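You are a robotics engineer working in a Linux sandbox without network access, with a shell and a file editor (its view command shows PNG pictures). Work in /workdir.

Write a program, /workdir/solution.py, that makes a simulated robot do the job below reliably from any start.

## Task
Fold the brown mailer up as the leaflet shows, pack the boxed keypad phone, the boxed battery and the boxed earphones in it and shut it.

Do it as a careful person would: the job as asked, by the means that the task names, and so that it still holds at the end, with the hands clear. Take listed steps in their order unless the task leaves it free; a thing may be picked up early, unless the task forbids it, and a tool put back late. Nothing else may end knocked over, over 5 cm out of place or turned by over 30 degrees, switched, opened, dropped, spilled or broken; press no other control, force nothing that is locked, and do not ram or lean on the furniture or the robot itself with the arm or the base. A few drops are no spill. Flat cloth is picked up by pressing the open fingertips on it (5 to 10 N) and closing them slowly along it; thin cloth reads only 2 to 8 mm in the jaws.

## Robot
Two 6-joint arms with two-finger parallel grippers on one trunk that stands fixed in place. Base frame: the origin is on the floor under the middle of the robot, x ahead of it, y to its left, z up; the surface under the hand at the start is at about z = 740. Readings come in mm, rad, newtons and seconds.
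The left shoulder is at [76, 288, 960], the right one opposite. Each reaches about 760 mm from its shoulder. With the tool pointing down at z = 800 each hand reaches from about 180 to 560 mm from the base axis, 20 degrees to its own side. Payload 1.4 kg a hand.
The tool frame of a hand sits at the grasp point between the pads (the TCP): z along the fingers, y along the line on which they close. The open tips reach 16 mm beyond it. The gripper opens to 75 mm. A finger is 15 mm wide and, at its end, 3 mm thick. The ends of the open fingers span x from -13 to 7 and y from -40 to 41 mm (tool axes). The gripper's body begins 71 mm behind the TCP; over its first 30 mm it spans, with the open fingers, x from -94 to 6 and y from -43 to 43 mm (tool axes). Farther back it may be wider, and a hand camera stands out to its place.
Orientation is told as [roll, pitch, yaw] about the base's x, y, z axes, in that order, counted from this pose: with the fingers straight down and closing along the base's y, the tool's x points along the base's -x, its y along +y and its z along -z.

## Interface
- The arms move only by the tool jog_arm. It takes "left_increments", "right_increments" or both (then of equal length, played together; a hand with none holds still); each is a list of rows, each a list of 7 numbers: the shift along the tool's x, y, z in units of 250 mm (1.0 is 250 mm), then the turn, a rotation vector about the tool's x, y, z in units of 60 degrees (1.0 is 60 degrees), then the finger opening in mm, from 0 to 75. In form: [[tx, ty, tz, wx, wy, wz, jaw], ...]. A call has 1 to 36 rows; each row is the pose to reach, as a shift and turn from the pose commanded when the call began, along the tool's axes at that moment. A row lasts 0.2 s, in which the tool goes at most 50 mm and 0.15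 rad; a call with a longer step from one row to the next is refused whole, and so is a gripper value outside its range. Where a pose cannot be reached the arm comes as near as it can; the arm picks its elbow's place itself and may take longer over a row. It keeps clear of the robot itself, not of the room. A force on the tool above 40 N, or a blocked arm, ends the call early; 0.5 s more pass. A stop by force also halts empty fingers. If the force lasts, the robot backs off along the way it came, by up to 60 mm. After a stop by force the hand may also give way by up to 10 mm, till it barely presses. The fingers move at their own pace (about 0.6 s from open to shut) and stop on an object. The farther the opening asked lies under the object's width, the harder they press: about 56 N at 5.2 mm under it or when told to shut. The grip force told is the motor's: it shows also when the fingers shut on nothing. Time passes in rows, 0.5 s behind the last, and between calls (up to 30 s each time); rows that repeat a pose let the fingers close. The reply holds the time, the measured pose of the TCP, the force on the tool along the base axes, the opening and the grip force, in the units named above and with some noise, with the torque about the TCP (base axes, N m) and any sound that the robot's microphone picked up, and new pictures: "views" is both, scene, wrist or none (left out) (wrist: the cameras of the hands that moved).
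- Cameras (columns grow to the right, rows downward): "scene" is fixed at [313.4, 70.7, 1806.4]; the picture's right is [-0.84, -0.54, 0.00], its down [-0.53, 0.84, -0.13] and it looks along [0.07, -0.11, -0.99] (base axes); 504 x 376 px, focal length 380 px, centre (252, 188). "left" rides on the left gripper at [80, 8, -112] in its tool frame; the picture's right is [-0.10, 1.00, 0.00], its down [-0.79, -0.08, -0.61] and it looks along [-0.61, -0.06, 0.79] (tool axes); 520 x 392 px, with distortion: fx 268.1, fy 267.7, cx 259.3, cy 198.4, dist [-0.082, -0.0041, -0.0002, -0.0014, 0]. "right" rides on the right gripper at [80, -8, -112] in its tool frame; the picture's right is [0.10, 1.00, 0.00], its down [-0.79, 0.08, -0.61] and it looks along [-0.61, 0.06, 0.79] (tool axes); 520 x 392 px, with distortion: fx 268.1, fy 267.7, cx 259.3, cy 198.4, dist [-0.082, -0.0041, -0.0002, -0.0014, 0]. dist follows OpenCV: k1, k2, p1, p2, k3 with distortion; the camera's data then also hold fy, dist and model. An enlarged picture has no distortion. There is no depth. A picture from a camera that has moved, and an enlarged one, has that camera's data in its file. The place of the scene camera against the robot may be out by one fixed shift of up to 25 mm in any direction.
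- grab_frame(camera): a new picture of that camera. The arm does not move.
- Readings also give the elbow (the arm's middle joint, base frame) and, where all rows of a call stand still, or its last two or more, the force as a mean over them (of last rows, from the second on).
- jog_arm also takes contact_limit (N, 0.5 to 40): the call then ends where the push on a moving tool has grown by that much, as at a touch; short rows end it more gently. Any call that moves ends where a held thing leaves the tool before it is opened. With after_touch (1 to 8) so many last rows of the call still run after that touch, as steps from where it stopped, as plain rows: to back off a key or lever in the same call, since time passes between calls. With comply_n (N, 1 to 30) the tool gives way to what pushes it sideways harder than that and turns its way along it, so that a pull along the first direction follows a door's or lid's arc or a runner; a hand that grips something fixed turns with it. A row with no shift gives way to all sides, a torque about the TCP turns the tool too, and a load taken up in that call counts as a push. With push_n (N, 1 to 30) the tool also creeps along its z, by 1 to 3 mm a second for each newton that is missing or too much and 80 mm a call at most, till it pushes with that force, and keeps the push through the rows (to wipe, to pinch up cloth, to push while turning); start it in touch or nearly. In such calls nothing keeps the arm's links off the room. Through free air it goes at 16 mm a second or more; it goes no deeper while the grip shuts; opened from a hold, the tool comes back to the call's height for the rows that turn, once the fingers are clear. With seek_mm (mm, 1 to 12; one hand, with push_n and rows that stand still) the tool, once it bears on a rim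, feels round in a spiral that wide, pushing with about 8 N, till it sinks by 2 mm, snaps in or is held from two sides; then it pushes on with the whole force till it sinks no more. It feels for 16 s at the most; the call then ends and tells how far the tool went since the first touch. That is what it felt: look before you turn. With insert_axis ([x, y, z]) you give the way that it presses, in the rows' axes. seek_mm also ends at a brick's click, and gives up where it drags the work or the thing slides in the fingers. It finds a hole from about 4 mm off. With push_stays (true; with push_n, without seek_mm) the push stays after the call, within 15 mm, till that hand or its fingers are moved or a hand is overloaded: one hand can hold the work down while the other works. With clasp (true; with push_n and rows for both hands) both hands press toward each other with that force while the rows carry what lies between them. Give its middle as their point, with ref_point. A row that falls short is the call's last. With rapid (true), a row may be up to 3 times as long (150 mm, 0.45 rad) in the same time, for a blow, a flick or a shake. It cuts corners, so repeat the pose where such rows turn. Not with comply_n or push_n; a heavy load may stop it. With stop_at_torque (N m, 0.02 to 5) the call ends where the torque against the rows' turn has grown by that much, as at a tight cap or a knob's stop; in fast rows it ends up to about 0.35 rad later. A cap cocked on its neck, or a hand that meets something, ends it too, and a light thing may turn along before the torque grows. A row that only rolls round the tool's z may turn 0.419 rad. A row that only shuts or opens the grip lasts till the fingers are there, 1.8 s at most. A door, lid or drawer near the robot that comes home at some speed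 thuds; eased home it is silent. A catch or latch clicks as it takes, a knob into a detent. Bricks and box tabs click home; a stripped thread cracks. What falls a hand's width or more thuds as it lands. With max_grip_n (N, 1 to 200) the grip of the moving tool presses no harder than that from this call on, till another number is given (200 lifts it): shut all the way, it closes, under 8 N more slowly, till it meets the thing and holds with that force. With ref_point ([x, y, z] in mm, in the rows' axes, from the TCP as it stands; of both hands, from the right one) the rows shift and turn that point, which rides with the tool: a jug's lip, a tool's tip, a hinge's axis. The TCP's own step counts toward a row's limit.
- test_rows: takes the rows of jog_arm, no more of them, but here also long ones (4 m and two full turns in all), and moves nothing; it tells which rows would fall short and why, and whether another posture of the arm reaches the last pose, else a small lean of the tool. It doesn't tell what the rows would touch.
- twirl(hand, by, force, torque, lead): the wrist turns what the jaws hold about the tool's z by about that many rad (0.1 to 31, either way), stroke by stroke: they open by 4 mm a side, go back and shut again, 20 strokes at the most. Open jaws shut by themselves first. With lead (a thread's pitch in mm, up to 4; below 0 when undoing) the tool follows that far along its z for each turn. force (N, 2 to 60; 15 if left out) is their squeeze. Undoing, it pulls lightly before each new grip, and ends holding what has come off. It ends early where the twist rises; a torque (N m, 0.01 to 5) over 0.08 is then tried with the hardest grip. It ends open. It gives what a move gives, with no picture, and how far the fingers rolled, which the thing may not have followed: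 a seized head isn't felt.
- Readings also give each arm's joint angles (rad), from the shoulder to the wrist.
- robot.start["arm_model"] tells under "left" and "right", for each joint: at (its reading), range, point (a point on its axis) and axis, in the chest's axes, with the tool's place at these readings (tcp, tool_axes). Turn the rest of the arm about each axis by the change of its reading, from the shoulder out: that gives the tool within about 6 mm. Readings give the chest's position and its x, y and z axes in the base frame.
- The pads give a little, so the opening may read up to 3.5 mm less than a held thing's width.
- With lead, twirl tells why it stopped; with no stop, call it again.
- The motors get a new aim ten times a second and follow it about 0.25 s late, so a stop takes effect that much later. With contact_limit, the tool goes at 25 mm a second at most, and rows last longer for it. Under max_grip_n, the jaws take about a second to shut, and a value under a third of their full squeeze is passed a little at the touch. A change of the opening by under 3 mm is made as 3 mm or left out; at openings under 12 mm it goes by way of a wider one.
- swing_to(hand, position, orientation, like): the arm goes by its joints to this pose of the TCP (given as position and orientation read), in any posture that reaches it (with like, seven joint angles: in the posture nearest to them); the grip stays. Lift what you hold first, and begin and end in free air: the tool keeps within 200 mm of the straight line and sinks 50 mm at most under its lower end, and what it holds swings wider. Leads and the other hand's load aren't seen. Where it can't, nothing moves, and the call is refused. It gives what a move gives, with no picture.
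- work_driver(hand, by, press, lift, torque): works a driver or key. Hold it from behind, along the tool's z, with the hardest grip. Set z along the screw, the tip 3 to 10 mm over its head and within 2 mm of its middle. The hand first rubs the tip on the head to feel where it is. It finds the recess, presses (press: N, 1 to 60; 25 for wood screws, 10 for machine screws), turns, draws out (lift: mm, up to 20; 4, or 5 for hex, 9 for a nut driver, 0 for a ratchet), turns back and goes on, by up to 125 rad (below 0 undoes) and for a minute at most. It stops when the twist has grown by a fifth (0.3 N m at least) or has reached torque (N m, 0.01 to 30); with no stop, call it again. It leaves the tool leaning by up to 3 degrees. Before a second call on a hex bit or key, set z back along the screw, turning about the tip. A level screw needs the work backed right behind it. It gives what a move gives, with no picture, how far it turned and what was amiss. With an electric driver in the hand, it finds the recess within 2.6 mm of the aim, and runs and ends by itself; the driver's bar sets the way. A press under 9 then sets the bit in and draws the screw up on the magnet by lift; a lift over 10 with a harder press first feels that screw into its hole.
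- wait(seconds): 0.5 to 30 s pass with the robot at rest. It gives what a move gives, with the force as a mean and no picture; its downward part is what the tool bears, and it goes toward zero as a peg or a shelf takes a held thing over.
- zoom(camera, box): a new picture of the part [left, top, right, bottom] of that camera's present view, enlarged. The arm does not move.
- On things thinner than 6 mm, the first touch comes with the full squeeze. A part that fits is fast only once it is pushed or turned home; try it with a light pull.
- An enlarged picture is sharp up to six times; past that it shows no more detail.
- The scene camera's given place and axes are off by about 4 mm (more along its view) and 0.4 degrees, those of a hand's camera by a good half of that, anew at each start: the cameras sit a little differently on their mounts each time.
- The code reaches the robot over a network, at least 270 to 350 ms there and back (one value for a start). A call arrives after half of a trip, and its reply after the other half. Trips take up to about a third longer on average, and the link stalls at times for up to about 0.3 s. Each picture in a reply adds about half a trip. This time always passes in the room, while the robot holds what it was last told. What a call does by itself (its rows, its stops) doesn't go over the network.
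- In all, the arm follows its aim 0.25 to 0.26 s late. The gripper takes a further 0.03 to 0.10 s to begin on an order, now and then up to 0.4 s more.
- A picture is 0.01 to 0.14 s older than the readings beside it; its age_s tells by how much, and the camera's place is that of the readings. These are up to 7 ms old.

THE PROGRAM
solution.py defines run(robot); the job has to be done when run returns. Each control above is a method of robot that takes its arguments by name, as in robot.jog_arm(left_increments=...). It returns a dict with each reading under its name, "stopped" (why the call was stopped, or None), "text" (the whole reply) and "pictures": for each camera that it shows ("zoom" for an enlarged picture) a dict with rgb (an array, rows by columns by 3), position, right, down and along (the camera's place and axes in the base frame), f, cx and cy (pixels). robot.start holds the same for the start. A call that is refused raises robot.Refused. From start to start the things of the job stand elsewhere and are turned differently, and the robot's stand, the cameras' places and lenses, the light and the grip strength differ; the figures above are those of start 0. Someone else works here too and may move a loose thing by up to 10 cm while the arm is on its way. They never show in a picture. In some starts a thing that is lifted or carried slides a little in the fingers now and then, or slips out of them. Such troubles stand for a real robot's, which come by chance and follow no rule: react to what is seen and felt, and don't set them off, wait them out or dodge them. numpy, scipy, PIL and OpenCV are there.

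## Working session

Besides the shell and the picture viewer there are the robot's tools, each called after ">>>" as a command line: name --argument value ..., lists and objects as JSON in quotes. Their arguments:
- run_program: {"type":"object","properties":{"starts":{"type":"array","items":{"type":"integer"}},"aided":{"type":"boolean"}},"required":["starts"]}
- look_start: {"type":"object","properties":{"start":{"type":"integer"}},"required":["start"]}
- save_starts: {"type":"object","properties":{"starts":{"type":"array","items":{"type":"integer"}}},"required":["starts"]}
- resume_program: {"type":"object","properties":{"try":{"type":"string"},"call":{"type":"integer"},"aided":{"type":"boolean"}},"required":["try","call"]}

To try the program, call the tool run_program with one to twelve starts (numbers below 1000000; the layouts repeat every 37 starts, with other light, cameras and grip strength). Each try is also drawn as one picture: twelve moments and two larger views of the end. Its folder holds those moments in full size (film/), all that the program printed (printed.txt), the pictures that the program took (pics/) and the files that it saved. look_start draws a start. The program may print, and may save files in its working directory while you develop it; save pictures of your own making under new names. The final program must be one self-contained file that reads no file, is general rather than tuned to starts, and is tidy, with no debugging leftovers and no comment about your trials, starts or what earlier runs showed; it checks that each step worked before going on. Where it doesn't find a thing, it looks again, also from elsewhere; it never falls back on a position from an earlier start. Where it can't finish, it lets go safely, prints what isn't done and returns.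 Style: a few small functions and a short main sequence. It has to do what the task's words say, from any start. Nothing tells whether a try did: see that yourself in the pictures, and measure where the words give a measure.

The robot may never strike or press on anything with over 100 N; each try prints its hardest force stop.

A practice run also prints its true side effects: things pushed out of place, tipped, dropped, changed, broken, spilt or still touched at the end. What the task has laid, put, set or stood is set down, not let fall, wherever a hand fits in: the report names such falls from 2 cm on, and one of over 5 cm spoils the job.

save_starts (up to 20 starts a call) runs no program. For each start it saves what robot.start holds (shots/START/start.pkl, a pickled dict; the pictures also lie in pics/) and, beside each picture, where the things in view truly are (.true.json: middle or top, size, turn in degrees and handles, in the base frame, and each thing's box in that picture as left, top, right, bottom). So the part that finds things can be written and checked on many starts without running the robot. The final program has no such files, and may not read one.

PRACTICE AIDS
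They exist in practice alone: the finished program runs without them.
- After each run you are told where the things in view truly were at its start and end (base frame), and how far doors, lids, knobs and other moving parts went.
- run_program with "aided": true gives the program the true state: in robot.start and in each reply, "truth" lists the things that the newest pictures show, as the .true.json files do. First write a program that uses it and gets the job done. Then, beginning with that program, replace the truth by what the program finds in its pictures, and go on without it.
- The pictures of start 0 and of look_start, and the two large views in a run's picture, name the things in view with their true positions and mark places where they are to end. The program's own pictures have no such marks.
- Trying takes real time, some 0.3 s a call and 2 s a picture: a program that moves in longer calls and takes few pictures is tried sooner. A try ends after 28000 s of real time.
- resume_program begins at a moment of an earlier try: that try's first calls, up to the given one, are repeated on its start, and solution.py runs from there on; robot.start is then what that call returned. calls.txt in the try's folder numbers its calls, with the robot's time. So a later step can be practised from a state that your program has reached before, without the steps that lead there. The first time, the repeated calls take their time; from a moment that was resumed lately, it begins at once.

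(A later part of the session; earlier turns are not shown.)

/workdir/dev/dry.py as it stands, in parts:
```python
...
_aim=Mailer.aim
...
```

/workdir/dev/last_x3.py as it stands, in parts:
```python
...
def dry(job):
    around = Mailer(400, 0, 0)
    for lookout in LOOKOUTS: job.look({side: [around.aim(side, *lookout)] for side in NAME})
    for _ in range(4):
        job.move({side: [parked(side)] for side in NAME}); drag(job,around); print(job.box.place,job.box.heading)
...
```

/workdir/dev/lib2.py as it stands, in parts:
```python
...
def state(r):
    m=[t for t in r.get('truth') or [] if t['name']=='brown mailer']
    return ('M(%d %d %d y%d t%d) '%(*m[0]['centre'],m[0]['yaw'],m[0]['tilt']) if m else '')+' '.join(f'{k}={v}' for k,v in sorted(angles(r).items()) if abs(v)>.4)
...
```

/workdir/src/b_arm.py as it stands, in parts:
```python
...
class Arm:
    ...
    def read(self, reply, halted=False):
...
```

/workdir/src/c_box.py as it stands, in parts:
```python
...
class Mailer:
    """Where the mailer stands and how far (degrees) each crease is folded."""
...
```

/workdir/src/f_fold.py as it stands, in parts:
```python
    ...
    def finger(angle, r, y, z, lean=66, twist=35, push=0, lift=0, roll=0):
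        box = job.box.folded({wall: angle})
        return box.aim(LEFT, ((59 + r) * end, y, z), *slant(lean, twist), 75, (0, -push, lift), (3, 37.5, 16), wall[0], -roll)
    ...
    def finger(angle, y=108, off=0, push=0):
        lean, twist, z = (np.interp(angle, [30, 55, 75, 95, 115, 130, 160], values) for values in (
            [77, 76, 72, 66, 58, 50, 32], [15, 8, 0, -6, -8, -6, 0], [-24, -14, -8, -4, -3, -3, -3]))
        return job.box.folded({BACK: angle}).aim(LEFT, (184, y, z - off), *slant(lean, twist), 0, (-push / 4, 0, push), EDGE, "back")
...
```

```bash
cd /workdir && cat src/d_see.py src/e_job.py
```

```text
# ---------------------------------------------------------------- seeing

PANELS = list(OUTLINES)
FOLDS = PANELS[1:]
PATTERN = np.full((600, 600), -1, np.int8)                   # the flat blank, 1 px a mm: which panel is where
for number, outline in enumerate(OUTLINES.values()):
    cv2.fillPoly(PATTERN, [np.int32((outline + 300) * 16)], number, shift=4)


def border(outline, step=4):
    """Points along the sides of an outline, and the way out of it at each."""
    area = cv2.contourArea(np.float32(outline), True)
    points, ways = [], []
    for a, b in zip(outline, np.roll(outline, -1, 0)):
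        along = unit(b - a)
        for s in np.arange(2.5, np.linalg.norm(b - a) - 2, step):
            points.append([*(a + s * along), CARD / 2])
            ways.append(np.sign(area) * np.array([along[1], -along[0], 0]))
    return np.array(points), np.array(ways)


BORDERS = [border(outline) for outline in OUTLINES.values()]


class View:
    """A picture. R and p are its camera's axes and place as now believed."""

    def __init__(self, picture, arm=None):
        self.lens, self.arm = picture, arm
        self.R, self.p = np.c_[picture["right"], picture["down"], picture["along"]], np.array(picture["position"])
        self.told = self.R, self.p
        if arm:
            self.q = arm.q
            p, R, _, _ = forward(arm.side, arm.q)
            self.told = R.T @ self.R, R.T @ (self.p - p)
        self.rgb = cv2.GaussianBlur(np.float32(picture["rgb"]), (0, 0), 0.8) + 4
        red, blue = self.rgb[..., 0], self.rgb[..., 2]
        self.warmth, self.brown = np.log(red / blue), red - 0.85 * blue

    def pose(self, error):
        """The camera's axes and place, given the errors of its mount."""
        R, p = self.told
        R, p = rot(error[-3:]) @ R, p + error[-6:-3]
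        if self.arm:
            place, tool, _, _ = forward(self.arm.side, self.q + error[:6])
            R, p = tool @ R, tool @ p + place + error[6:9]
        return R, p

    def project(self, points):
        """Rows and columns at which points of the room show."""
        lens = self.lens
        x, y, z = np.moveaxis((points - self.p) @ self.R, -1, 0)
        x, y = x / np.maximum(z, 1e-3), y / np.maximum(z, 1e-3)
        k1, k2, p1, p2, _ = lens.get("dist", np.zeros(5))
        r = np.minimum(x * x + y * y, 2.5)
        gain = 1 + k1 * r + k2 * r * r
        column = (x * gain + 2 * p1 * x * y + p2 * (r + 2 * x * x)) * lens["f"] + lens["cx"] - 0.5
        row = (y * gain + 2 * p2 * x * y + p1 * (r + 2 * y * y)) * lens.get("fy", lens["f"]) + lens["cy"] - 0.5
        return row, column

    def sample(self, image, points):
        return map_coordinates(image, self.project(points), order=1, cval=np.nan)

    def edges(self, points, ways, reach):
        """How many `ways` (a pixel each) from each point the card ends and the table begins, else nan."""
        steps = np.arange(-reach - 4, reach + 4.1, 0.5)
        line = points[:, None] + steps[:, None] * ways[:, None]
        brown, warmth = self.sample(self.brown, line), self.sample(self.warmth, line)
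        drop = brown[:, 4:-12] - brown[:, 12:-4]
        inside, beyond = warmth[:, 2:-14], np.minimum(warmth[:, 16:], warmth[:, 12:-4])
        drop[~((inside > 0.25) & (inside - beyond > 0.42) & (drop > 0.4 * brown[:, 2:-14]))] = 0
        best = np.argmax(drop * (1 - 0.3 * abs(steps[8:-8]) / reach), 1)
        near = best[:, None] + np.arange(3, 14)
        slope = np.maximum(np.take_along_axis(brown, near - 1, 1) - np.take_along_axis(brown, near + 1, 1), 0) ** 2
        found = (slope * steps[near]).sum(1) / (slope.sum(1) + 1e-9)
        return np.where(drop.max(1) > 8, found, np.nan)


def silhouette(box, view):
    """Points of the room where the mailer should end in a view, a pixel's way outward there, and their panels."""
    world = yaw(box.heading)
    frames = [(world @ R, world @ p + box.place) for R, p in (box.frame(*panel) for panel in PANELS)]
    parts = []
    for number, ((R, p), (flat, out)) in enumerate(zip(frames, BORDERS)):
        points, out = flat @ R.T + p, out @ R.T
        facing = (view.p - points[0]) @ R[:, 2]
        points = points + np.sign(facing) * R[:, 2] * CARD / 2
        rays = points - view.p
        far = np.linalg.norm(rays, axis=1, keepdims=True)
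        ways = np.cross(np.cross(out, R[:, 2]), rays)
        ways *= np.sign((ways * out).sum(1, keepdims=True)) * far / np.linalg.norm(ways, axis=1, keepdims=True) / view.lens["f"]
        keep = abs(facing) > 0.12 * far[:, 0]
        parts.append((points[keep], ways[keep], np.full(keep.sum(), number)))
    points, ways, owners = map(np.concatenate, zip(*parts))
    size = np.linalg.norm(ways, axis=1, keepdims=True)
    free = np.ones(len(points), bool)
    for number, (R, p) in enumerate(frames):
        eye = R.T @ (view.p - p)
        for margin in (3.5, 7):
            rays = (points + ways * np.maximum(margin / size, margin) - view.p) @ R
            depth = (CARD / 2 - eye[2]) / (rays[:, 2] + 1e-9)
            x, y = np.clip(eye[:2] + depth[:, None] * rays[:, :2] + 300.5, 0, 599).astype(int).T
            free &= (PATTERN[y, x] != number) | (depth < 0) | (owners == number)
    return points[free], ways[free], owners[free]


def agreement(box, view):
    """How much card, less table, a view shows where the mailer would be."""
    mask = np.zeros(view.brown.shape, np.uint8)
    for panel, (flat, _) in zip(PANELS, BORDERS):
        R, p = box.frame(*panel)
        rows, columns = view.project((flat[::2] @ R.T + p) @ yaw(box.heading).T + box.place)
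        cv2.fillPoly(mask, [np.int32(np.clip(np.c_[columns, rows], -2000, 2000))], 1)
    return np.clip((view.warmth[mask > 0] - 0.15) / 0.3, -1, 1).sum()


GRID = np.stack(np.meshgrid(np.arange(-100, 1100, 4.0), np.arange(-900, 900, 4.0), [TABLE], indexing="ij"), -1)[:, :, 0]


def find_blank(view):
    """Place and heading at which a flat blank stands out best from the table in a view."""
    warmth = np.float32(np.clip(np.nan_to_num(view.sample(view.warmth, GRID)), -0.3, 0.7))
    around = np.stack(np.meshgrid(*[np.arange(-80, 81) * 4.0] * 2, [0], indexing="ij"), -1)[:, :, 0]
    best = (-np.inf,)
    for heading in range(-180, 180, 3):
        x, y, _ = np.moveaxis(np.clip(around @ yaw(heading) + 300.5, 0, 599).astype(int), -1, 0)
        card = np.uint8(PATTERN[y, x] >= 0)
        inner, outer = card - cv2.erode(card, np.ones((15, 15))), cv2.dilate(card, np.ones((11, 11))) - card
        kernel = card / card.sum() + inner / inner.sum() - 2.0 * outer / outer.sum()
        score = cv2.filter2D(warmth, -1, np.float32(kernel))[60:220, 100:350]
        i, j = np.unravel_index(score.argmax(), score.shape)
        best = max(best, (score[i, j], *GRID[i + 60, j + 100, :2], heading))
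    return best[1:]


def carries(fold, panel):
    """Whether a panel moves when a crease is folded."""
    while panel[0] != "floor" and panel != fold:
        parent = CREASES[panel[0]][0]
        panel = parent, panel[1] * (parent in SIDED)
    return panel == fold


CARRIES = np.array([[carries(fold, panel) for fold in FOLDS] for panel in PANELS])
POSE, ANGLES, JITTER = np.arange(3), 3 + np.arange(len(FOLDS)), np.arange(-6, 0)
MOUNT = {"left": ANGLES[-1] + 1 + np.arange(15), "right": ANGLES[-1] + 16 + np.arange(15), "scene": np.arange(-12, -6)}
ARM_SPREAD = [0.03, 0.02, 0.02, 0.07, 0.04, 0.04, 8, 8, 4, 2, 2, 2, 0.006, 0.006, 0.006]


class Sight:
    """One filter for all that pictures tell: the mailer's place and creases, and the errors of arms and cameras."""

    def __init__(self, arms, box):
        self.arms, self.box = arms, box
        spread = np.r_[25, 25, 3, np.zeros(len(FOLDS)), ARM_SPREAD, ARM_SPREAD, 15, 15, 15, 0.008, 0.008, 0.008, np.zeros(6)]
        self.state, self.doubt = np.zeros(len(spread)), np.diag(spread ** 2)

    def unsettle(self, index, spread):
        """Forget what was known of these parts of the state."""
        self.doubt[index, :] = self.doubt[:, index] = 0
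        self.doubt[index, index] = np.square(spread)

    def gather(self):
        box = self.box
        return np.r_[box.place[:2], box.heading, [box.angle[fold] for fold in FOLDS], self.state[ANGLES[-1] + 1:-6], np.zeros(6)]

    def adopt(self, state, view=None):
        self.state = state
        self.box.place[:2], self.box.heading = state[:2], state[2]
        self.box.angle.update(zip(FOLDS, state[ANGLES]))
        for arm in self.arms.arm.values():
            arm.error = state[MOUNT[arm.name]]
        if view:
            R, p = view.pose(state[self.mount(view)])
            view.R, view.p = rot(state[-3:]) @ R, p + state[-6:-3]

    def mount(self, view):
        return MOUNT[view.arm.name if view.arm else "scene"]

    def slopes(self, view, points, ways, owners):
        """How many pixels each edge point moves outward as each part of the state grows."""
        box, normal = self.box, ways / (ways ** 2).sum(1, keepdims=True)
        J = np.zeros((len(points), len(self.state)))
        J[:, :2], J[:, 2] = normal[:, :2], np.cross(points - box.place, normal)[:, 2] * np.pi / 180
        for n, (name, side) in enumerate(FOLDS):
            (R, p), (_, (x, y), (dx, dy)) = box.frame(name, side), CREASES[name]
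            pivot = box.place + yaw(box.heading) @ (R @ [x, y * side, CARD / 2] + p)
            axis = yaw(box.heading) @ R @ [dy * side, -dx, 0]
            J[:, ANGLES[n]] = CARRIES[owners, n] * (np.cross(points - pivot, normal) @ axis) * np.pi / 180
        J[:, JITTER] = -np.c_[normal, np.cross(points - view.p, normal)]
        error = self.state[self.mount(view)]
        R0, p0 = view.pose(error)
        for index, nudge in zip(self.mount(view), np.eye(len(error)) * 1e-4):
            R, p = view.pose(error + nudge)
            J[:, index] = J[:, JITTER] @ np.r_[p - p0, rotvec(R @ R0.T)] / 1e-4
        return J

    def search(self, views, folds):
        """Learn from views after the mailer may have shifted and these creases may stand anywhere in their ranges."""
        self.unsettle(POSE, [4, 4, 2.5])
        self.unsettle(ANGLES[[FOLDS.index(fold) for fold in folds]], 5)
        state, doubt = self.gather(), self.doubt.copy()
        for view in views:
            self.adopt(state, view)
        for _ in range(2):
            for fold, (low, high) in folds.items():
                self.box.angle[fold] = max(np.arange(low, high + 1, 3.0), key=lambda angle: sum(
                    agreement(self.box.folded({fold: angle}), view) for view in views))
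            self.doubt = doubt.copy()
            self.state[ANGLES[-1] + 1:] = state[ANGLES[-1] + 1:]
            seen = sum(self.fit(view) for view in views)
        return seen

    def fit(self, view, jitter=(0.6, 0.003)):
        """Learn from a view. Gives how many edge points agree with the mailer as it is then believed."""
        self.unsettle(JITTER, np.repeat(jitter, 3))
        prior = self.gather()
        self.adopt(prior, view)
        reach, doubt = None, self.doubt
        for _ in range(12):
            points, ways, owners = silhouette(self.box, view)
            J = self.slopes(view, points, ways, owners)
            if reach is None:
                reach = min(2.5 * np.sqrt(np.percentile(((J @ doubt) * J).sum(1), 80)), 45)
            reach = max(int(reach), 3)
            miss = view.edges(points, ways, reach)
            J, miss = J[np.isfinite(miss)], miss[np.isfinite(miss)]
            target, left = miss + J @ (self.state - prior), miss
            for _ in range(4):
                scale = max(reach / 5, 0.8)
                weight = 1 / (1 + (left / scale) ** 2) ** 2 / scale ** 2
                doubt = np.linalg.solve(np.eye(len(prior)) + self.doubt @ (J.T * weight) @ J, self.doubt)
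                change = doubt @ J.T @ (weight * target)
                left = target - J @ change
            self.adopt(prior + change, view)
            if reach == 3 and np.sqrt(np.mean((left - miss) ** 2)) < 0.15:
                break
            reach *= 0.7
        self.doubt = (doubt + doubt.T) / 2
        self.left, self.found = left, len(points)
        return int((abs(left) < 1).sum())


# ---------------------------------------------------------------- the work place

class Job:
    """The robot's arms and sight, and the mailer."""

    def __init__(self, robot):
        self.robot, self.arms = robot, Arms(robot)
        self.scene = View(robot.start["pictures"]["scene"])
        self.box = Mailer(*find_blank(self.scene))
        self.sight = Sight(self.arms, self.box)

    def move(self, ways, step=40, steady=False, **options):
        for side in ways:
            self.arms[side].extra = self.arms[side].extra * steady
        if not self.arms.move(ways, step, **options):
            raise Failed("an arm met something unforeseen")

    def follow(self, ways, firm, step=9, most=12, slack=4):
        """Move in short steps; the `firm` hands make up for their lag, with up to `most` N. False if they cannot."""
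        arms = self.arms
        last = {side: replace(arms[side].aim, force=arms[side].aim.force - arms[side].extra) for side in ways}
        for n in range(max(map(len, ways.values()))):
            goal = {side: way[min(n, len(way) - 1)] for side, way in ways.items()}
            parts = max(gap((last[side].place(aim.tip), last[side].R), (aim.point, aim.R), step, 0.25) for side, aim in goal.items())
            for share in np.arange(1, parts + 1) / parts:
                aims = {side: last[side].toward(aim, share) for side, aim in goal.items()}
                for _ in range(4):
                    self.move({side: [replace(aim, force=aim.force + arms[side].extra)] for side, aim in aims.items()}, step / 2, steady=True)
                    lag = {side: aims[side].point - arms[side].tip() for side in firm}
                    for side in firm:
                        force = arms[side].aim.force + 0.8 * arms[side].force_for(lag[side])
                        arms[side].extra = force * min(1, most / np.linalg.norm(force)) - aims[side].force
                    if max(map(np.linalg.norm, lag.values())) < slack:
                        break
                if max(map(np.linalg.norm, lag.values())) > 4 * slack:
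                    return False
            last = goal
        return True

    def views(self, ways):
        """Move the hands and take their cameras' pictures once they are at rest."""
        self.move({side: way + way[-1:] * 2 for side, way in ways.items()}, views="wrist")
        return [View(self.arms.reply["pictures"][NAME[side]], self.arms[side]) for side in ways]

    def look(self, ways):
        return sum(map(self.sight.fit, self.views(ways)))

    def measure(self, ways, folds):
        """Find the mailer, and the angles of these creases within their ranges, from the ends of the ways."""
        if self.sight.search(self.views(ways), folds) < 40:
            raise Failed("the mailer is not where it was")

    def overview(self, middle, radius):
        """An enlarged view by the scene camera of the room around a point."""
        self.sight.adopt(self.sight.gather(), self.scene)
        rows, columns = self.scene.project(middle + radius * np.r_[np.eye(3)[:2], -np.eye(3)[:2]])
        height, width = self.scene.brown.shape
        half = np.hypot(rows[0] - rows[2], columns[0] - columns[2]) / 2 * np.array([width / height, 1])
        centre = np.array([columns.mean(), rows.mean()])
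        box = np.clip([centre - half, centre + half], 0, [width, height]).ravel()
        view = View(self.robot.zoom(camera="scene", box=[int(edge) for edge in box])["pictures"]["zoom"])
        self.sight.adopt(self.sight.gather(), view)
        return view


def parked(side, height=160):
    return Aim(np.array([270, 330.0 * side, TABLE + height]), yaw(0) * [-1, 1, -1], 0)


LOOKOUTS = [((-60, 170, 120), (0, -15), 0), ((70, 140, 80), (10, -55), 10), ((30, 110, 80), (0, -68), 0),
            ((-50, 130, 150), (20, -10), 20), ((20, 130, 90), (40, -10), -90), ((40, 120, 90), (30, 0), 0)]


def calibrate(job):
    """Learn the arms' errors by viewing the flat blank in many postures."""
    seen = job.sight.fit(job.scene)
    for side in NAME:
        seen += job.sight.fit(View(job.robot.start["pictures"][NAME[side]], job.arms[side]))
    job.look({side: [parked(side, 200)] for side in NAME})
    job.sight.fit(job.overview(job.box.place, 300))
    around = Mailer(400, 0, 0)
    seen = [job.look({side: [around.aim(side, *lookout)] for side in NAME}) for lookout in LOOKOUTS]
    if np.median(seen) < 150:
        raise Failed("the mailer is not to be found")


PIVOT = np.array([50.0, 0, 0])                               # middle of the least circle around the blank
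SPOTS = np.array([(x, y, 0) for x in range(-105, 290, 20) for y in range(-210, 211, 20)
                  if (PATTERN[y + 286:y + 315, x + 286:x + 315] >= 0).mean() > 0.93])


def between(start, goal, share):
    """The blank on its way from one place to another."""
    heading = start.heading + share * ((goal.heading - start.heading + 180) % 360 - 180)
    a, b = (box.place + yaw(box.heading) @ PIVOT for box in (start, goal))
    return Mailer(*(a + share * (b - a) - yaw(heading) @ PIVOT)[:2], heading)


def pins(job, stages):
    """Two spots far apart on the blank that the left and the right hand can follow through the stages."""
    paths = np.array([box.place + SPOTS @ yaw(box.heading).T for box in stages])
    ease = {}
    for side in NAME:
        reach = np.linalg.norm(paths[..., :2] - [60, 300 * side], axis=2)
        ease[side] = np.minimum(np.minimum(reach - 240, 490 - reach), job.inside(paths) - 15).min(0)
    apart = np.linalg.norm(SPOTS[:, None] - SPOTS, axis=2)
    aside = (paths[:, :, None, 1] - paths[:, None, :, 1]).min(0) - 150
    ease = np.minimum(np.minimum(ease[LEFT][:, None], ease[RIGHT]), aside)
    score = np.where(ease > 0, np.minimum(apart, 330) + np.minimum(ease, 30), 0)
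    left, right = np.unravel_index(score.argmax(), score.shape)
    return {LEFT: SPOTS[left], RIGHT: SPOTS[right]} if score.max() > 220 else None


def drag(job, goal, press=4.0):
    """One stroke: two fingertips press on the blank and take it toward the goal."""
    box = job.box
    for share in (1, 0.7, 0.5, 0.35, 0.25, 0.15):
        stages = [between(box, goal, part) for part in np.linspace(0, share, 9)]
        spots = pins(job, stages) if abs(stages[-1].heading - box.heading) < 70 else None
        if spots:
            break
    else:
        raise Failed("the mailer lies out of reach")
    ways = {}
    for side, spot in spots.items():
        path = np.array([stage.place + yaw(stage.heading) @ spot for stage in stages]) + 4 * UP
        pulls = [press * 0.42 * unit(step) for step in np.gradient(path, axis=0) + 1e-6]
        tool = Mailer(0, 0, 0).aim(side, (0, 0, 0), (10, -10)).R
        down = [(path[0] + 50 * UP, 0 * UP), (path[0] + 10 * UP, 0 * UP), (path[0], -UP), (path[0], -press * UP)]
        along = [(point, pull - press * UP) for point, pull in zip(path, pulls)]
        up = [(path[-1], -press * UP), (path[-1], -press * UP), (path[-1] + 5 * UP, 0 * UP), (path[-1] + 50 * UP, 0 * UP)]
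        ways[side] = [Aim(point, tool, 0, TIP, force) for point, force in down + along + up]
    job.move({side: way[:2] for side, way in ways.items()})
    job.move({side: way[2:] for side, way in ways.items()}, 14)
    box.place, box.heading = stages[-1].place, stages[-1].heading


def find_again(job):
    """Find the flat blank anew, with the hands out of the way."""
    box = job.box
    job.move({side: [parked(side)] for side in NAME})
    view = job.overview(box.place, 380)
    box.place[0], box.place[1], box.heading = find_blank(view)
    job.sight.unsettle(POSE, [5, 5, 2])
    if job.sight.fit(view) < 80:
        raise Failed("the mailer is not to be found")


def place_blank(job, goal):
    box = job.box
    for _ in range(10):
        if np.linalg.norm(goal.place - box.place) < 12 and abs((goal.heading - box.heading + 180) % 360 - 180) < 4:
            return
        drag(job, goal)
        meant = box.place.copy(), box.heading; find_again(job); note('drag meant %s %.0f saw %s %.1f' % (fmt(meant[0][:2]), meant[1], fmt(box.place[:2], 1), box.heading))
    raise Failed("the mailer does not slide to the work place")
```

```bash
cd /workdir && cat src/f_fold.py dev/harness.py dev/runner.py dev/x8.py dev/x7.py; cat dev/dry*.py
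```

```text
# ---------------------------------------------------------------- folding

BACK, FRONT, LID, TUCK = ("back", 0), ("front", 0), ("lid", 0), ("tuck", 0)
EDGE = (4, 0, 16)                                            # the shut tips at their straight edge


def slant(lean, twist):
    """Lean and twist of a hand that comes in from its side, leaning along the line on which it closes."""
    s, c = sincos(twist)
    return (lean * s, -lean * c), twist


def hold(job, side, spot, lean, twist, force, height=30):
    """Aims that set the shut fingers down on the card and press."""
    return [job.box.aim(side, (*spot, z), lean, twist, 0, np.multiply(force, share))
            for z, share in ((height, 0), (14, 0), (5, 0.1), (5, 1))]


def rise(job, side, height=30):
    """Aims that ease a hand's pressure and lift it straight up."""
    aim = job.arms[side].aim
    return [replace(aim, point=aim.point + z * UP, force=np.zeros(3)) for z in (3, height)]


def aside(job, side, height=130):
    return job.box.aim(side, (-50, 220, height), (10, -20), 10)


def scrape(job, side, flap, x, edge, peak, push=8):
    """Lift a flat flap by the friction of one pad on its cut edge."""
    def pad(angle, out=0, push=0, lift=0, z=0.5):
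        box = job.box.folded({(flap, side): angle})
        return box.aim(side, (x, edge + out, z), (0, -8), 0, 56, (0, -push, lift), (1, 28, 16), flap)
    job.move({side: [pad(0, 8, z=50), pad(0, 8, z=8)]}, 25)
    job.move({side: [pad(0, 8, 0, -1), pad(0, 8, 0, -3), pad(0, 8, 0, -3), pad(0, 3, 1, -2), pad(0, 0, 2, -2)]
              + [pad(0, 0, push, lift) for lift in np.arange(-2, 1.1, 0.5)]}, 4)
    job.move({side: [pad(angle, 0, push, 1) for angle in np.linspace(5, peak, 5)]}, 3)
    job.move({side: [pad(peak, 0, 1, 1), pad(peak - 5, 12), pad(peak / 2, 25)]}, 10)


def loosen_ear(job, wall):
    """Bend a wall's left ear off the table, so that a finger fits under it."""
    end, ear = (1 if wall == BACK else -1), (wall[0] + " ear", LEFT)
    for _ in range(4):
        if job.box.angle[ear] > 8:
            return
        job.move({RIGHT: hold(job, RIGHT, (15 * end + 15, 48), (10, -20), -90, (0, -3, -17))}, 25)
        scrape(job, LEFT, ear[0], 83 * end, 149.5, 48)
        job.measure({LEFT: [job.box.aim(LEFT, (70 * end - 10, 190, 70), (5, -35), 10, 75)]}, {ear: (0, 45)})
        job.move({RIGHT: rise(job, RIGHT)})
    raise Failed("an ear does not come off the table")


def pry(job, wall):
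    """Wedge the lower one of the open fingers under the ear and raise the wall on it."""
    end, ear = (1 if wall == BACK else -1), (wall[0] + " ear", LEFT)
    def finger(angle, r, y, z, lean=66, twist=35, push=0, lift=0, roll=0):
        box = job.box.folded({wall: angle})
        return box.aim(LEFT, ((59 + r) * end, y, z), *slant(lean, twist), 75, (0, -push, lift), (3, 37.5, 16), wall[0], -roll)
    job.move({LEFT: [finger(0, 25, 175, 30, 50, 20), finger(0, 25, 170, 20), finger(0, 25, 160, 6)],
              RIGHT: hold(job, RIGHT, (20 * end - 10, 15), (15, -25), -90, (2 * end, -3, -18))}, 25)
    job.move({LEFT: [finger(0, 30, 145, 3, lift=-0.5), finger(0, 45, 120, 4, push=1),
                     finger(0, 53, 103, 3, push=2, lift=-0.5), finger(0, 53, 100, 3, push=4)]}, 6)
    job.move({LEFT: [finger(3, 53, 98, 2, push=4, lift=5)]}, 3); note('3', LEFT)
    way = [(10, 94, 0, 66, 35, 0), (20, 91, -2, 68, 30, 8), (40, 90, -3, 72, 20, 20), (64, 90, -3, 74, 12, 33)]
    job.follow({LEFT: [finger(angle, 53, y, z, lean, twist, 3, 5, roll) for angle, y, z, lean, twist, roll in way]}, [LEFT], most=9); note('pried', LEFT)
    job.move({LEFT: [finger(50, 53, 90, -4, 72, 12, 0, 1, 25), finger(33, 53, 92, -6, 72, 15, roll=15),
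                     finger(33, 40, 170, 0, 72, 15, roll=15)]}, 12)
    job.measure({LEFT: [job.box.aim(LEFT, (70, 200, 60), (10, -50), 10, 75), job.box.aim(LEFT, (40, 170, 130), (20, -25), 10)],},
                {wall: (0, 60), ear: (0, 90)})
    job.move({RIGHT: rise(job, RIGHT)})


def push_lid(job, peak, holds):
    """Bend the back wall forward by pushing the lid's left wing, and let it spring back."""
    def finger(angle, y=108, off=0, push=0):
        lean, twist, z = (np.interp(angle, [30, 55, 75, 95, 115, 130, 160], values) for values in (
            [77, 76, 72, 66, 58, 50, 32], [15, 8, 0, -6, -8, -6, 0], [-24, -14, -8, -4, -3, -3, -3]))
        return job.box.folded({BACK: angle}).aim(LEFT, (184, y, z - off), *slant(lean, twist), 0, (-push / 4, 0, push), EDGE, "back")
    rest = job.box.angle[BACK]
    job.move({LEFT: [finger(rest, 200, -15), finger(rest, 175, 8)], RIGHT: holds(0)}, 25)
    job.move({LEFT: [finger(rest, 108, 8), finger(rest + 10, push=0.5)]}, 12)
    angles = np.linspace(rest + 25, peak, 5)
    done = job.follow({LEFT: [finger(angle, push=2) for angle in angles], RIGHT: [holds(angle)[-1] for angle in angles]},
                      [LEFT], step=18, most=5, slack=6); note('peak', LEFT, RIGHT)
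    rest = 0.54 * peak - 4
    back = np.linspace(peak, rest, 5)[1:]
    job.move({LEFT: [finger(angle, push=2 * (angle - rest) / (peak - rest)) for angle in back] + [finger(rest, off=8), finger(rest, 190, 8)],
              RIGHT: [holds(angle)[-1] for angle in back]}, 20)
    job.measure({LEFT: [job.box.aim(LEFT, (40, 210, 150), (10, -45), 10), job.box.aim(LEFT, (-30, 190, 170), (20, -35), 25)]}, {BACK: (15, 110)})
    job.move({RIGHT: rise(job, RIGHT)})


def raise_back(job):
    """Stand the back wall up. Card springs back by half, so it is bent nearly flat onto the floor."""
    def on_floor(angle):
        lean, force = (np.interp(angle, [55, 75, 95, 120], values) for values in ([18, 28, 38, 47], [16, 14, 11, 9]))
        return hold(job, RIGHT, (-30, 22), (lean, -10), -90, (2.3, 0, -force))
    def on_flap(_):
        return hold(job, RIGHT, (10, 157), (5, -28), 0, (1, -3, -16))
    box = job.box
    for _ in range(8):
        if box.angle[BACK] < 18:
            loosen_ear(job, BACK)
            pry(job, BACK)
        elif box.angle[BACK] < 55:
            push_lid(job, 122, on_floor)
            checkpoint('half')
        elif box.angle[BACK] < 80:
            push_lid(job, 162, on_flap)
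        else:
            return
    raise Failed("the back wall does not stay up")


# ======== practice harness
import pickle, sys, os
np.set_printoptions(precision=2,suppress=True,linewidth=200)
def fmt(v,d=0): return '('+' '.join('%.*f'%(d,x) for x in v)+')'
class Spy:
    def __init__(s,r,n=0): s._r=r; s.n=n; s.start=r.start; s.last=r.start; s.Refused=r.Refused; s.log=[]; s.pics=[]
    def __getattr__(s,k):
        def call(**a):
            r=s.last=getattr(s._r,k)(**a); s.n+=1
            for key in r:
                if 'reach' in key or 'sound' in key or 'heard' in key: print('  !',s.n,key[:22],str(r[key])[:110])
            if r.get('stopped'): print('  STOP',s.n,r['stopped'][:100])
            s.log.append({**{x:r[x] for x in r if x!='pictures'},'n':s.n})
            if r.get('pictures'): s.pics.append({**r,'n':s.n})
            return r
        return call
TN={'front wall':'front','back wall':'back','lid':'lid','tuck flap':'tuck','front ear':'front ear','back ear':'back ear','outer wall':'outer','wall top':'rim','inner wall':'inner','lid wing':'wing'}
def true_angles(r):
    out={}
    for t in r.get('truth') or []:
        if 'now' in t:
            w=t['name'].split()[2:]; s={'left':1,'right':-1}.get(w[0],0); out[TN[' '.join(w[abs(s):])],s]=t['now']
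    return out
def true_pose(r):
    for t in r.get('truth') or []:
        if t['name']=='brown mailer': return np.array([*t['centre'][:2],TABLE]),(t['yaw']+270)%360-180,t['tilt']
def short(k): return ''.join(w[0] for w in k[0].split())+{0:k[0][1:3],1:'L',-1:'R'}[k[1]]
G={'seen':{}}
def note(tag,*sides,sync=False):
    r=G['spy'].last; arms,box=G['arms'],G['box']; T=true_angles(r); P=true_pose(r)
    ch=' '.join('%s=%g'%(short(k),v) for k,v in T.items() if abs(v-G['seen'].get(k,0))>.9); G['seen'].update(T)
    m='' if not P or fmt(P[0][:2])+str(P[1:])==G.get('pose') else 'M%s h%d t%d'%(fmt(P[0][:2]),P[1],P[2])
    if P: G['pose']=fmt(P[0][:2])+str(P[1:])
    print(G['spy'].n,tag,*['%s%s F%s%s'%(NAME[s][0],fmt(box.local(s,arms[s].tip())),fmt(yaw(-box.heading)@arms[s].force()*[1,s,1],1),' w%.0f'%arms[s].width if arms[s].aim.jaw or arms[s].width>1 else '') for s in sides],m,ch)
    if sync and P: box.place,box.heading=P[:2]; box.angle.update(T)
    if r.get('stopped'): raise SystemExit
_search=Sight.search
def _s2(self,views,folds):
    n=_search(self,views,folds); T=true_angles(G['spy'].last); b=self.box; P=true_pose(G['spy'].last)
    print(G['spy'].n,' see',n,fmt(b.place[:2],1),'%.1f'%b.heading,'/%s %d'%(fmt(P[0][:2]),P[1]) if P else '',' '.join('%s=%.1f/%s'%(short(f),b.angle[f],T.get(f)) for f in folds)); return n
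Sight.search=_s2
def checkpoint(name):
    j=G['job']; a=j.arms; d={k:v for k,v in vars(j).items() if k not in('robot','arms','box','sight','scene')}
    pickle.dump(dict(n=G['spy'].n,arms={s:dict(command=a[s].command,error=a[s].error,aim=vars(a[s].aim)) for s in NAME},box=vars(j.box),sight=(j.sight.state,j.sight.doubt),scene=j.scene.lens,rest=d),open('ck_%s.pkl'%name,'wb')); print('== checkpoint',name,G['spy'].n,'t=%.0f'%G['spy'].last.get('time',0))
def begin(robot,resume=None):
    spy=G['spy']=Spy(robot)
    if resume:
        import glob
        d=pickle.load(open(glob.glob('/workdir/runs/%s*/ck_%s.pkl'%resume)[0],'rb')); spy.n=d['n']
        j=Job.__new__(Job); j.robot=spy; j.arms=arms=Arms(spy); j.box=Mailer(0,0,0); vars(j.box).update(d['box']); j.scene=View(d['scene']); j.sight=Sight(arms,j.box); j.sight.state,j.sight.doubt=d['sight']; vars(j).update(d['rest'])
        for s in NAME: vars(arms[s]).update(d['arms'][s]); arms[s].aim=Aim(**d['arms'][s]['aim'])
    else: j=Job(spy)
    G.update(job=j,arms=j.arms,box=j.box); return j
def end():
    pickle.dump(G['spy'].log,open('log.pkl','wb')); pickle.dump(G['spy'].pics,open('pics.pkl','wb'))

def run(robot):
    job=begin(robot,RESUME)
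    try: main(job)
    except SystemExit: print('aborted')
    except Failed as e: print('FAILED',e)
    finally: end()
def main(job):
    raise_back(job); checkpoint('back')
def PRE(job): job.move({s:[parked(s)] for s in NAME})
RESUME=('023_start30','placed')
def hold(box, side, x, y, lean, twist, force, height=50):
    return [box.aim(side, (x, y, z), lean, twist, 0, f) for z, f in ((height, (0, 0, 0)), (14, (0, 0, 0)), (5, np.multiply(force, 0.1)), (5, force))]
def slant(lean,twist):
    s,c=sincos(twist); return (lean*s,-lean*c),twist
def recheck(job,ways,**guess):
    box=job.box; job.sight.unsettle(POSE,[4,4,2.5])
    for k,(v,sp) in guess.items():
        key=[f for f in FOLDS if short(f)==k][0]; box.angle[key]=v; job.sight.unsettle(ANGLES[[FOLDS.index(key)]],[sp])
    n=job.look(ways); T=true_angles(G['spy'].last) if 'G' in globals() else {}
    print('  see',n,fmt(box.place[:2],1),'%.1f'%box.heading,' '.join('%s=%.1f/%s'%(short(f),box.angle[f],T.get(f)) for f in FOLDS if short(f) in guess))
def overbend_back(job):
    box=job.box
    def finger(wall, y, z, lean, twist, push=0, r=125, radial=0):
        box.angle['back', 0] = wall
        return box.aim(LEFT, (59 + r, y, z), *slant(lean,twist), 0, (-radial,0,push), (4, 0, 16), "back")
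    H = lambda lean, f, x=-30,y=22,z=4: box.aim(RIGHT, (x, y, z), (lean, -10), -90, 0, f)
    w=box.angle['back',0]
    job.move({LEFT: [finger(w,200,10,45,15),finger(w,175,-20,74,15)], RIGHT:[box.aim(RIGHT,(10,15,25),(15,-25),-90)]+hold(box,RIGHT,-30,22,(18,-10),-90,(1,0,-16),25)}, 25); note('set', LEFT,RIGHT)
    job.move({LEFT: [finger(w,108,-26,76,15),finger(w+12,108,-20,78,12,.5)]}, 12); note('in', LEFT)
    for wall,lean,twist,z,h in ((55,76,8,-14,(20,(2,0,-16))),(75,72,0,-8,(28,(2.3,0,-14))),(95,66,-6,-4,(38,(2.3,0,-11))),(115,58,-8,-3,(46,(2.3,0,-9))),(128,50,-6,-3,(50,(2,0,-8)))):
        job.follow({LEFT: [finger(wall,108,z,lean,twist,2,radial=.5)],RIGHT:[H(*h)]}, [LEFT],step=18,most=5,slack=6); note(str(wall), LEFT,RIGHT)
    job.move({LEFT:[finger(130,108,-3,46,-5,2.1,radial=1.2)]},views='scene'); note('alone',LEFT)
    job.move({RIGHT:[H(50,(0,0,0),z=6),H(50,(0,0,0),y=30,z=11),H(50,(0,0,0),y=220,z=11)]},20); note('gone',LEFT)
    for wall,lean in ((148,38),(160,30)):
        job.follow({LEFT: [finger(wall,104,-3,lean,0,2.1,radial=.7)]}, [LEFT],step=18,most=5,slack=6); note(str(wall), LEFT)
    job.move({LEFT:[finger(140,108,-3,46,-5,1.5,radial=.7),finger(110,108,-4,60,-8,.7),finger(85,110,-6,66,-4),finger(72,110,-10,70,0),finger(72,190,-10,66,0)]},20,views='scene'); note('off',LEFT)
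def PRE(job):
    job.box.angle.update({('back',0):26,('back ear',1):16})
    job.move({RIGHT: hold(job.box, RIGHT, 10, 15, (15, -25), -90, (2, -3, -18)),LEFT:[job.box.aim(LEFT,(92,171,22),*slant(72,15),75,tip=(3,37.5,16))]})
def main(job):
    box=job.box
    recheck(job,{LEFT:[box.aim(LEFT,(70,200,60),(10,-50),10,75),box.aim(LEFT,(40,170,130),(20,-25),10,0)]},bac=(30,6),beL=(20,6))
    overbend_back(job); checkpoint('back')
RESUME=('031_start30','pried')
import sys,glob,inspect,copy
sys.path.insert(0,'/workdir/dev')
for _f in sorted(glob.glob('/workdir/src/*.py')): exec(compile(open(_f).read(),_f,'exec'))
exec(open('/workdir/dev/clear.py').read())
from mont import mont
np.set_printoptions(precision=2,suppress=True,linewidth=200)
_aim=Mailer.aim
def _aim2(s,*a,**k):
    r=_aim(s,*a,**k); r.state=dict(s.angle); return r
Mailer.aim=_aim2
def fmt(v,d=0): return '('+' '.join('%.*f'%(d,x) for x in v)+')'
class DryArm:
    def __init__(s,side): s.side=side; s.aim=Aim(np.array([300,250.*side,960]),np.diag([-1.,1,-1]),75); s.width=3; s.name=NAME[side]
    def tip(s): return s.aim.point
    def force(s): return np.array(s.aim.force,float)
class DryArms:
    def __init__(s,box,quiet=False): s.arm={k:DryArm(k) for k in NAME}; s.box=box; s.state=dict(box.angle); s.quiet=quiet; s.shots=[]; s.reply={'stopped':None,'text':''}; s.all=[]; s.rowcount=0
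    def __getitem__(s,k): return s.arm[k]
    def move(s,ways,step=40,views='none',**o):
        line=[f for f in inspect.stack(0)[1:5] if f.function not in('move','look','follow')][0]; b=copy.copy(s.box); W={};M={k:(9,0) for k in ways};D={k:0 for k in ways};G=(999,)
        for n in range(max(map(len,ways.values()))):
            legs={k:(s[k].aim,w[min(n,len(w)-1)]) for k,w in ways.items()}
            new=[getattr(w[n],'state',None) for w in ways.values() if n<len(w)]; new=[x for x in new if x and x!=s.state]; st=new[0] if new else s.state
            if len(new)>1: st=max(new,key=lambda x:sum(abs(x[k]-s.state[k]) for k in x))
            parts=max(gap((a.place(e.tip),a.R),(e.point,e.R),12,.15) for a,e in legs.values())
            s.rowcount+=max(gap((a.place(e.tip),a.R),(e.point,e.R),step,.125) for a,e in legs.values())
            for t in np.arange(1,parts+1)/parts:
                b.angle={k:s.state[k]+t*(st[k]-s.state[k]) for k in st}
                A={k:legs[k][0].toward(legs[k][1],t) if k in legs else s[k].aim for k in NAME}; Q={k:q_cmd(k,A[k]) for k in NAME}
                G=min(G,armgap(Q[1][0],Q[-1][0],A[1].jaw,A[-1].jaw)+(n,))
                for k in NAME:
                    if k in ways:
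                        q=Q[k][0]; j=np.r_[q-LOW,HIGH-q]; M[k]=min(M[k],(Q[k][1],'%d:q%d'%(n,j.argmin()%6+1) if j.min()<=Q[k][1]+1e-6 else '%d:far'%n),key=lambda x:x[0]); D[k]=max(D[k],Q[k][2])
                        tr=trunk(k,q,A[k].jaw)
                        if tr<15: M[k]=min(M[k],(tr/100,'%d:trunk'%n),key=lambda x:x[0])
                    for key,d in clearance(b,k,A[k]).items():
                        if d<{'tip':-1.6,'fing':1.5}.get(key[0],7) and d<W.get((k,)+key,(99,))[0]: W[(k,)+key]=(d,n)
            s.state=st
            for k in ways: s[k].aim=legs[k][1]
            s.all.append((b.place,b.heading,dict(st),{k:s[k].aim for k in NAME}))
        txt='%s:%d '%(line.function,line.lineno)+' '.join('%s m%.2f[%s] dq%.2f'%(NAME[k][0],*M[k],D[k]) if M[k][0]<.2 or D[k]>.16 else '' for k in ways)+(' gap%d[%d,%d]@%d'%G if G[0]<35 else '')
        txt+=' '+' '.join('%s.%s-%s=%.0f@%d'%(NAME[k[0]][0],k[1],k[2],*v) for k,v in W.items())
        if not s.quiet and len(txt.split())>1: print(' '.join(txt.split()))
        return True
    def show(s,idx,out='/workdir/dev/a.png',views=((200,25),(270,5),(180,5)),**k):
        ims=[]
        for i in idx:
            b=copy.copy(s.box); b.place,b.heading,b.angle,A=s.all[i]; ims+=draw(b,A,views,**k)
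        mont(ims,out,len(views) if len(views)>1 else 3)
def note(*a,**k): pass
```

```bash
cd /workdir && cat dev/clear.py dev/mont.py; ./dry x8 at=400,-11,0; ls runs | tail -12; ls runs/032_start30 runs/032_start30/film
```

```text
# offline clearance model; exec'd after the src files
from scipy.ndimage import distance_transform_edt as _edt
_F={}
for _k,_o in OUTLINES.items():
    _m=np.zeros((1200,1400),'u1'); cv2.fillPoly(_m,[np.round((_o+[300,300])*2*16).astype('i4')],1,8,4); _F[_k]=(_edt(1-_m)/2).astype('f4')
def _cloud():
    C={}
    P=[]
    for z in np.r_[16:-20:-2.,-20:-58:-3.]:
        xb=np.interp(z,[-58,-47,-35,-20,0,16],[-94,-92,-55,-37,-17,-4.5]); th=np.interp(z,[-58,-55,-20,0,16],[24,24,10,5,2.5])
        for x in np.linspace(xb,7,max(4,int((7-xb)/4))): P+=[(x,0,z),(x,th,z)]
        for y in np.linspace(0,th,max(2,int(th/3))): P+=[(xb,y,z),(7,y,z)]
    P=np.array(P); C['tip']=P[P[:,2]>=8]; C['fing']=P[P[:,2]<8]
    g=np.mgrid[-94:7.1:20j,-45:45:19j,-85:-60:6j].reshape(3,-1).T
    C['body']=g[(abs(g[:,0]+43.5)>50)|(abs(g[:,1])>44)|(g[:,2]>-61)]
    a=np.linspace(0,2*np.pi,28,endpoint=False)
    C['motor']=np.array([(-44+30*np.cos(t),30*np.sin(t),z) for t in a for z in np.arange(-200,-85,6.)])
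    C['cam']=np.r_[[(x,y,-121+z) for x in np.arange(-14,70,4.) for y in(-7,7) for z in(-6,6)],np.mgrid[66:96:7j,-18:18:7j,-136:-106:7j].reshape(3,-1).T]
    return C
CLOUD=_cloud()
def links(side,q):
    P=np.array([[60,300,919],[80,300,960],[80,300,1224],[20,300,1469],[-19.5,300,1543],[20,264.7,1543.]])*[1,side,1]
    A=np.array([[0,0,-side],[0,1,0],[0,1,0],[0,1,0],[-side,0,0],[0,1,0.]]); R=np.eye(3); p=np.zeros(3); out=[]
    for i,r in enumerate(rot(A*q[:,None])):
        p=p+R@(P[i]-r@P[i]); R=R@r; out.append((R,R@P[i]+p))
    t,T=forward(side,q)[:2]; return out+[(T,t)]
CAPS=[(1,(0,0,0),(0,0,264),36),(2,(0,-20,0),(0,20,0),38),(2,(-58,0,40),(-60,0,230),32),(3,(0,-15,0),(0,15,0),34),(3,(-50,0,20),(-50,0,74),28),(3,(-65,0,74),(-20,0,74),30),
 (5,(0,50,0),(0,-35,0),31),(6,(-80,-32,-72),(-80,32,-72),16),(6,(-44,-32,-72),(-44,32,-72),16),(6,(-7,-32,-72),(-7,32,-72),16),(6,(-80,0,-95),(-80,0,-85),18),(6,(0,0,-121),(78,0,-121),8),(6,(80,0,-121),(80,0,-120),15),
 (7,(0,1,12),(-3,10,-55),5),(7,(-5,2,10),(-50,12,-42),6),(7,(-85,12,-56),(-3,12,-56),12)]
def caps(s,q,jaw):
    L=links(s,q); A=[];B=[];r=[];idx=[]
    for k,(l,a,b,rad) in enumerate(CAPS):
        for sg in ((1,-1) if l==7 else (s if l<6 else 1,)):
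            R,p=L[min(l,6)]; f=lambda v:R@(np.array([v[0],sg*(v[1]+(jaw/2 if l==7 else 0)),v[2]]))+p
            A.append(f(a));B.append(f(b));r.append(rad);idx.append(k)
    return np.array(A),np.array(B),np.array(r),idx
def segdist(A,B,C,D):
    u=(B-A)[:,None];v=(D-C)[None];w=A[:,None]-C[None]
    a=(u*u).sum(-1);b=(u*v).sum(-1);c=(v*v).sum(-1);d=(u*w).sum(-1);e=(v*w).sum(-1)
    s=np.clip((b*e-c*d)/(a*c-b*b+1e-6),0,1);t=np.clip((b*s+e)/c,0,1);s=np.clip((b*t-d)/a,0,1)
    return np.linalg.norm(w+s[...,None]*u-t[...,None]*v,axis=-1)
def armgap(ql,qr,jl,jr):
    A,B,r,i=caps(1,ql,jl);E,F,s,j=caps(-1,qr,jr);d=segdist(A,B,E,F)-r[:,None]-s[None]
    k=np.unravel_index(d.argmin(),d.shape);return d.min(),i[k[0]],j[k[1]]
def trunk(side,q,jaw):
    A,B,r,i=caps(side,q,jaw); P=A[4:]+(B-A)[4:]*np.linspace(0,1,6)[:,None,None]
    return (np.hypot(np.maximum(P[...,0]-163,0),np.maximum(P[...,2]-875,0))-r[4:]).min()
def q_true(side,a): return inverse(side,a.place((0,0,0)),a.R)
def q_cmd(side,a):
    q,m=q_true(side,a); p,R,P,A=forward(side,q); dq=np.cross(A,a.point-P)@np.array(a.force,float)/STIFFNESS
    q=q+dq; return q,min(m,*(q-LOW),*(HIGH-q)),abs(dq).max()
def short(k): return ''.join(w[0] for w in k[0].split())+{0:k[0][1:3],1:'L',-1:'R'}[k[1]]
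_C={}
def clearance(box,side,a,arm=True):
    """{(part,panel):distance}"""
    X=[];lab=[];rad=[];p=a.place((0,0,0))
    for n,P in CLOUD.items():
        if n in('tip','fing'): P=P+[0,a.jaw/2,0]; P=np.r_[P,P*[1,-1,1]]
        X.append(P@a.R.T+p); lab.append(n); rad.append(np.zeros(len(P)))
    if arm:
        A,B,r,i=caps(side,q_true(side,a)[0],0); t=np.linspace(0,1,12)[:,None,None]
        X.append((A[:7]+(B-A)[:7]*t).reshape(-1,3)); lab.append('arm'); rad.append(np.tile(r[:7],12))
    ends=np.r_[0,np.cumsum([len(x) for x in X])[:-1]]; X=(np.concatenate(X)-box.place)@yaw(box.heading); rad=np.concatenate(rad)
    out={(n,'table'):d for n,d in zip(lab,np.minimum.reduceat(X[:,2]-rad,ends))}
    key=tuple(box.angle.values())
    if _C.get('k')!=key: _C.update(k=key,F={k:box.frame(*k) for k in OUTLINES})
    FR=_C['F']
    for k in OUTLINES:
        R,p=FR[k]; Y=(X-p)@R; I=np.clip(np.round((Y[:,:2]+300)*2).astype(int),0,[1399,1199])
        d2=_F[k][I[:,1],I[:,0]]; d=np.hypot(d2,np.maximum(abs(Y[:,2]-1.5)-1.5,0))-rad
        for n,v,s,e in zip(lab,np.minimum.reduceat(d,ends),ends,np.r_[ends[1:],len(d)]):
            if v<1.5 and n!='arm':
                groups=[np.arange(s,e)]
                if n in('tip','fing'):
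                    a1,a2=len(CLOUD['tip']),len(CLOUD['fing']); groups=[np.r_[j*a1:(j+1)*a1,2*a1+j*a2:2*a1+(j+1)*a2] for j in (0,1)]
                    if a.jaw<1: groups=[np.concatenate(groups)]
                for g in groups:
                    w=Y[g,2][d2[g]==0]-1.5
                    if len(w) and d[g[(g>=s)&(g<e)]].min()<1.5: v=min(v,-min(w.max(),-w.min())-1.5)
            out[n,short(k)]=v
    return out
def draw(box,aims,views=((200,25),(270,5),(180,5),(180,89)),size=380,scale=.8,mid=(0,0,70)):
    ims=[]
    for az,el in views:
        d=-np.array([np.cos(np.radians(az))*np.cos(np.radians(el)),np.sin(np.radians(az))*np.cos(np.radians(el)),np.sin(np.radians(el))]); r=unit(np.cross(d,UP)); V=np.c_[r,np.cross(d,r),d]
        pts=[];col=[]
        for n,(k,o) in enumerate(OUTLINES.items()):
            R,p=box.frame(*k); yy,xx=np.nonzero(_F[k][::2,::2]==0); P=np.c_[xx-300,yy-300,xx*0+1.5]@R.T+p
            pts.append(P); col.append(np.tile(np.array([90,140,190])*(.55+.45*abs(R[:,2]@unit([.3,.5,.8])))+[n%3*14,n%2*14,0],(len(P),1)))
        for side,a in aims.items():
            for n,P in CLOUD.items():
                if n in('tip','fing'): P=P+[0,a.jaw/2,0]; P=np.r_[P,P*[1,-1,1]]
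                P=(P@a.R.T+a.place((0,0,0))-box.place)@yaw(box.heading); pts.append(P); col.append(np.tile({'tip':(0,0,255),'fing':(0,150,0) if side>0 else (200,0,0)}.get(n,(90,90,90)),(len(P),1)))
        P=(np.concatenate(pts)-mid)@V; col=np.concatenate(col); o=np.argsort(-P[:,2]); I=np.round(P[o,:2]*scale+size/2).astype(int); ok=((I>=0)&(I<size-1)).all(1)
        im=np.full((size,size,3),255,'u1'); I=I[ok]; c=col[o][ok]
        im[np.c_[I[:,1],I[:,1]+1,I[:,1],I[:,1]+1].ravel(),np.c_[I[:,0],I[:,0],I[:,0]+1,I[:,0]+1].ravel()]=np.repeat(c,4,0); ims.append(im)
    return ims
import cv2, numpy as np, sys
def mont(files, out, cols=3, scale=1.0, labels=None):
    ims=[cv2.imread(f) if isinstance(f,str) else f for f in files]
    ims=[cv2.resize(i,None,fx=scale,fy=scale,interpolation=cv2.INTER_CUBIC if scale>1 else cv2.INTER_AREA) for i in ims]
    h=max(i.shape[0] for i in ims); w=max(i.shape[1] for i in ims)
    rows=(len(ims)+cols-1)//cols
    M=np.zeros((rows*h,cols*w,3),np.uint8)
    for k,i in enumerate(ims):
        r,c=divmod(k,cols); M[r*h:r*h+i.shape[0],c*w:c*w+i.shape[1]]=i
        if labels: cv2.putText(M,str(labels[k]),(c*w+4,r*h+16),0,0.55,(0,255,255),2)
    cv2.imwrite(out,M)
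pry:64 l.fing-beL=-11@3 l.tip-beL=-11@3
pry:66 l.tip-beL=-12@0 l.fing-beL=-12@0
pry:68 l.tip-bac=-3@0 l.tip-beL=-15@1 l.fing-beL=-15@1
pry:69 l.tip-beL=-2@0 l.fing-beL=-2@0
push_lid:83 l.body-table=-1@1
push_lid:84 l.body-table=-1@0 l.fing-wL=1@1
push_lid:86 l.fing-wL=-42@4 l.tip-wL=-22@2
push_lid:90 l.fing-wL=-22@0
push_lid:84 l.fing-wL=-0@1
push_lid:86 l.fing-wL=-45@2 l.tip-wL=-24@2 l.body-wL=-21@4 l.arm-wL=4@4
push_lid:90 l m0.07[5:q4] dq0.02 l.fing-wL=-46@0 l.body-wL=-15@0 l.arm-wL=4@0 l.tip-wL=-21@3
rows 281 aims 92
023_start30
023_start9
024_start12
024_start26
025_start30
026_start30
027_start30
028_start30
029_start30
030_start30
031_start30
032_start30
runs/032_start30:
calls.txt
ck_back.pkl
film
film.png
log.pkl
pics
pics.pkl
printed.txt
solution.py

runs/032_start30/film:
00_73s.png
01_80s.png
02_87s.png
03_98s.png
04_104s.png
05_112s.png
06_120s.png
07_127s.png
08_135s.png
09_151s.png
10_161s.png
11_161s.png
```

View /workdir/start0/pics/000_scene.png

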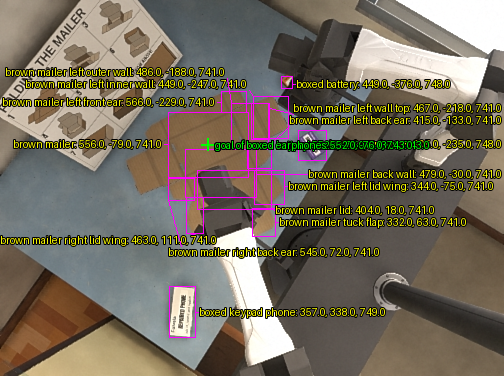

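```bash
cd /workdir && python - <<'E'
s=open('dev/dry.py').read()
s=s.replace("new=[x for x in new if x and x!=s.state]; st=new[0] if new else s.state\n            if len(new)>1: st=max(new,key=lambda x:sum(abs(x[k]-s.state[k]) for k in x))",
"new=[x for x in new if x]; st=dict(new[0]) if new else s.state\n            if new: st={k:max((x[k] for x in new),key=lambda v:abs(v-s.box.angle[k])) for k in st}")
s=s.replace("r=_aim(s,*a,**k); r.state=dict(s.angle); return r","r=_aim(s,*a,**k); r.state=dict(s.angle) if getattr(s,'copy',0) else None; return r\n_fo=Mailer.folded\ndef _fo2(s,a):\n    r=_fo(s,a); r.copy=1; return r\nMailer.folded=_fo2")
open('dev/dry.py','w').write(s)
s=open('src/f_fold.py').read()
s=s.replace("[finger(rest, 200, -15), finger(rest, 175, 8)]","[finger(rest, 200, -15), finger(rest, 175, 0)]")
open('src/f_fold.py','w').write(s)
E
./dry x8 at=400,-11,0
```

```text
pry:64 l.fing-beL=-11@3 l.tip-beL=-11@3
pry:66 l.tip-beL=-12@0 l.fing-beL=-12@0
pry:68 l.tip-bac=-3@0 l.tip-beL=-15@1 l.fing-beL=-15@1
pry:69 l.tip-beL=-2@0 l.fing-beL=-2@0
push_lid:83 l.body-table=7@1
push_lid:84 l.body-table=-1@0 l.fing-wL=1@1
push_lid:86 l.fing-wL=-2@1
push_lid:90 l.fing-wL=-2@3
push_lid:84 l.fing-wL=-0@1
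push_lid:86 l.fing-wL=1@0
push_lid:90 l m0.07[5:q4] dq0.02
rows 281 aims 92
```

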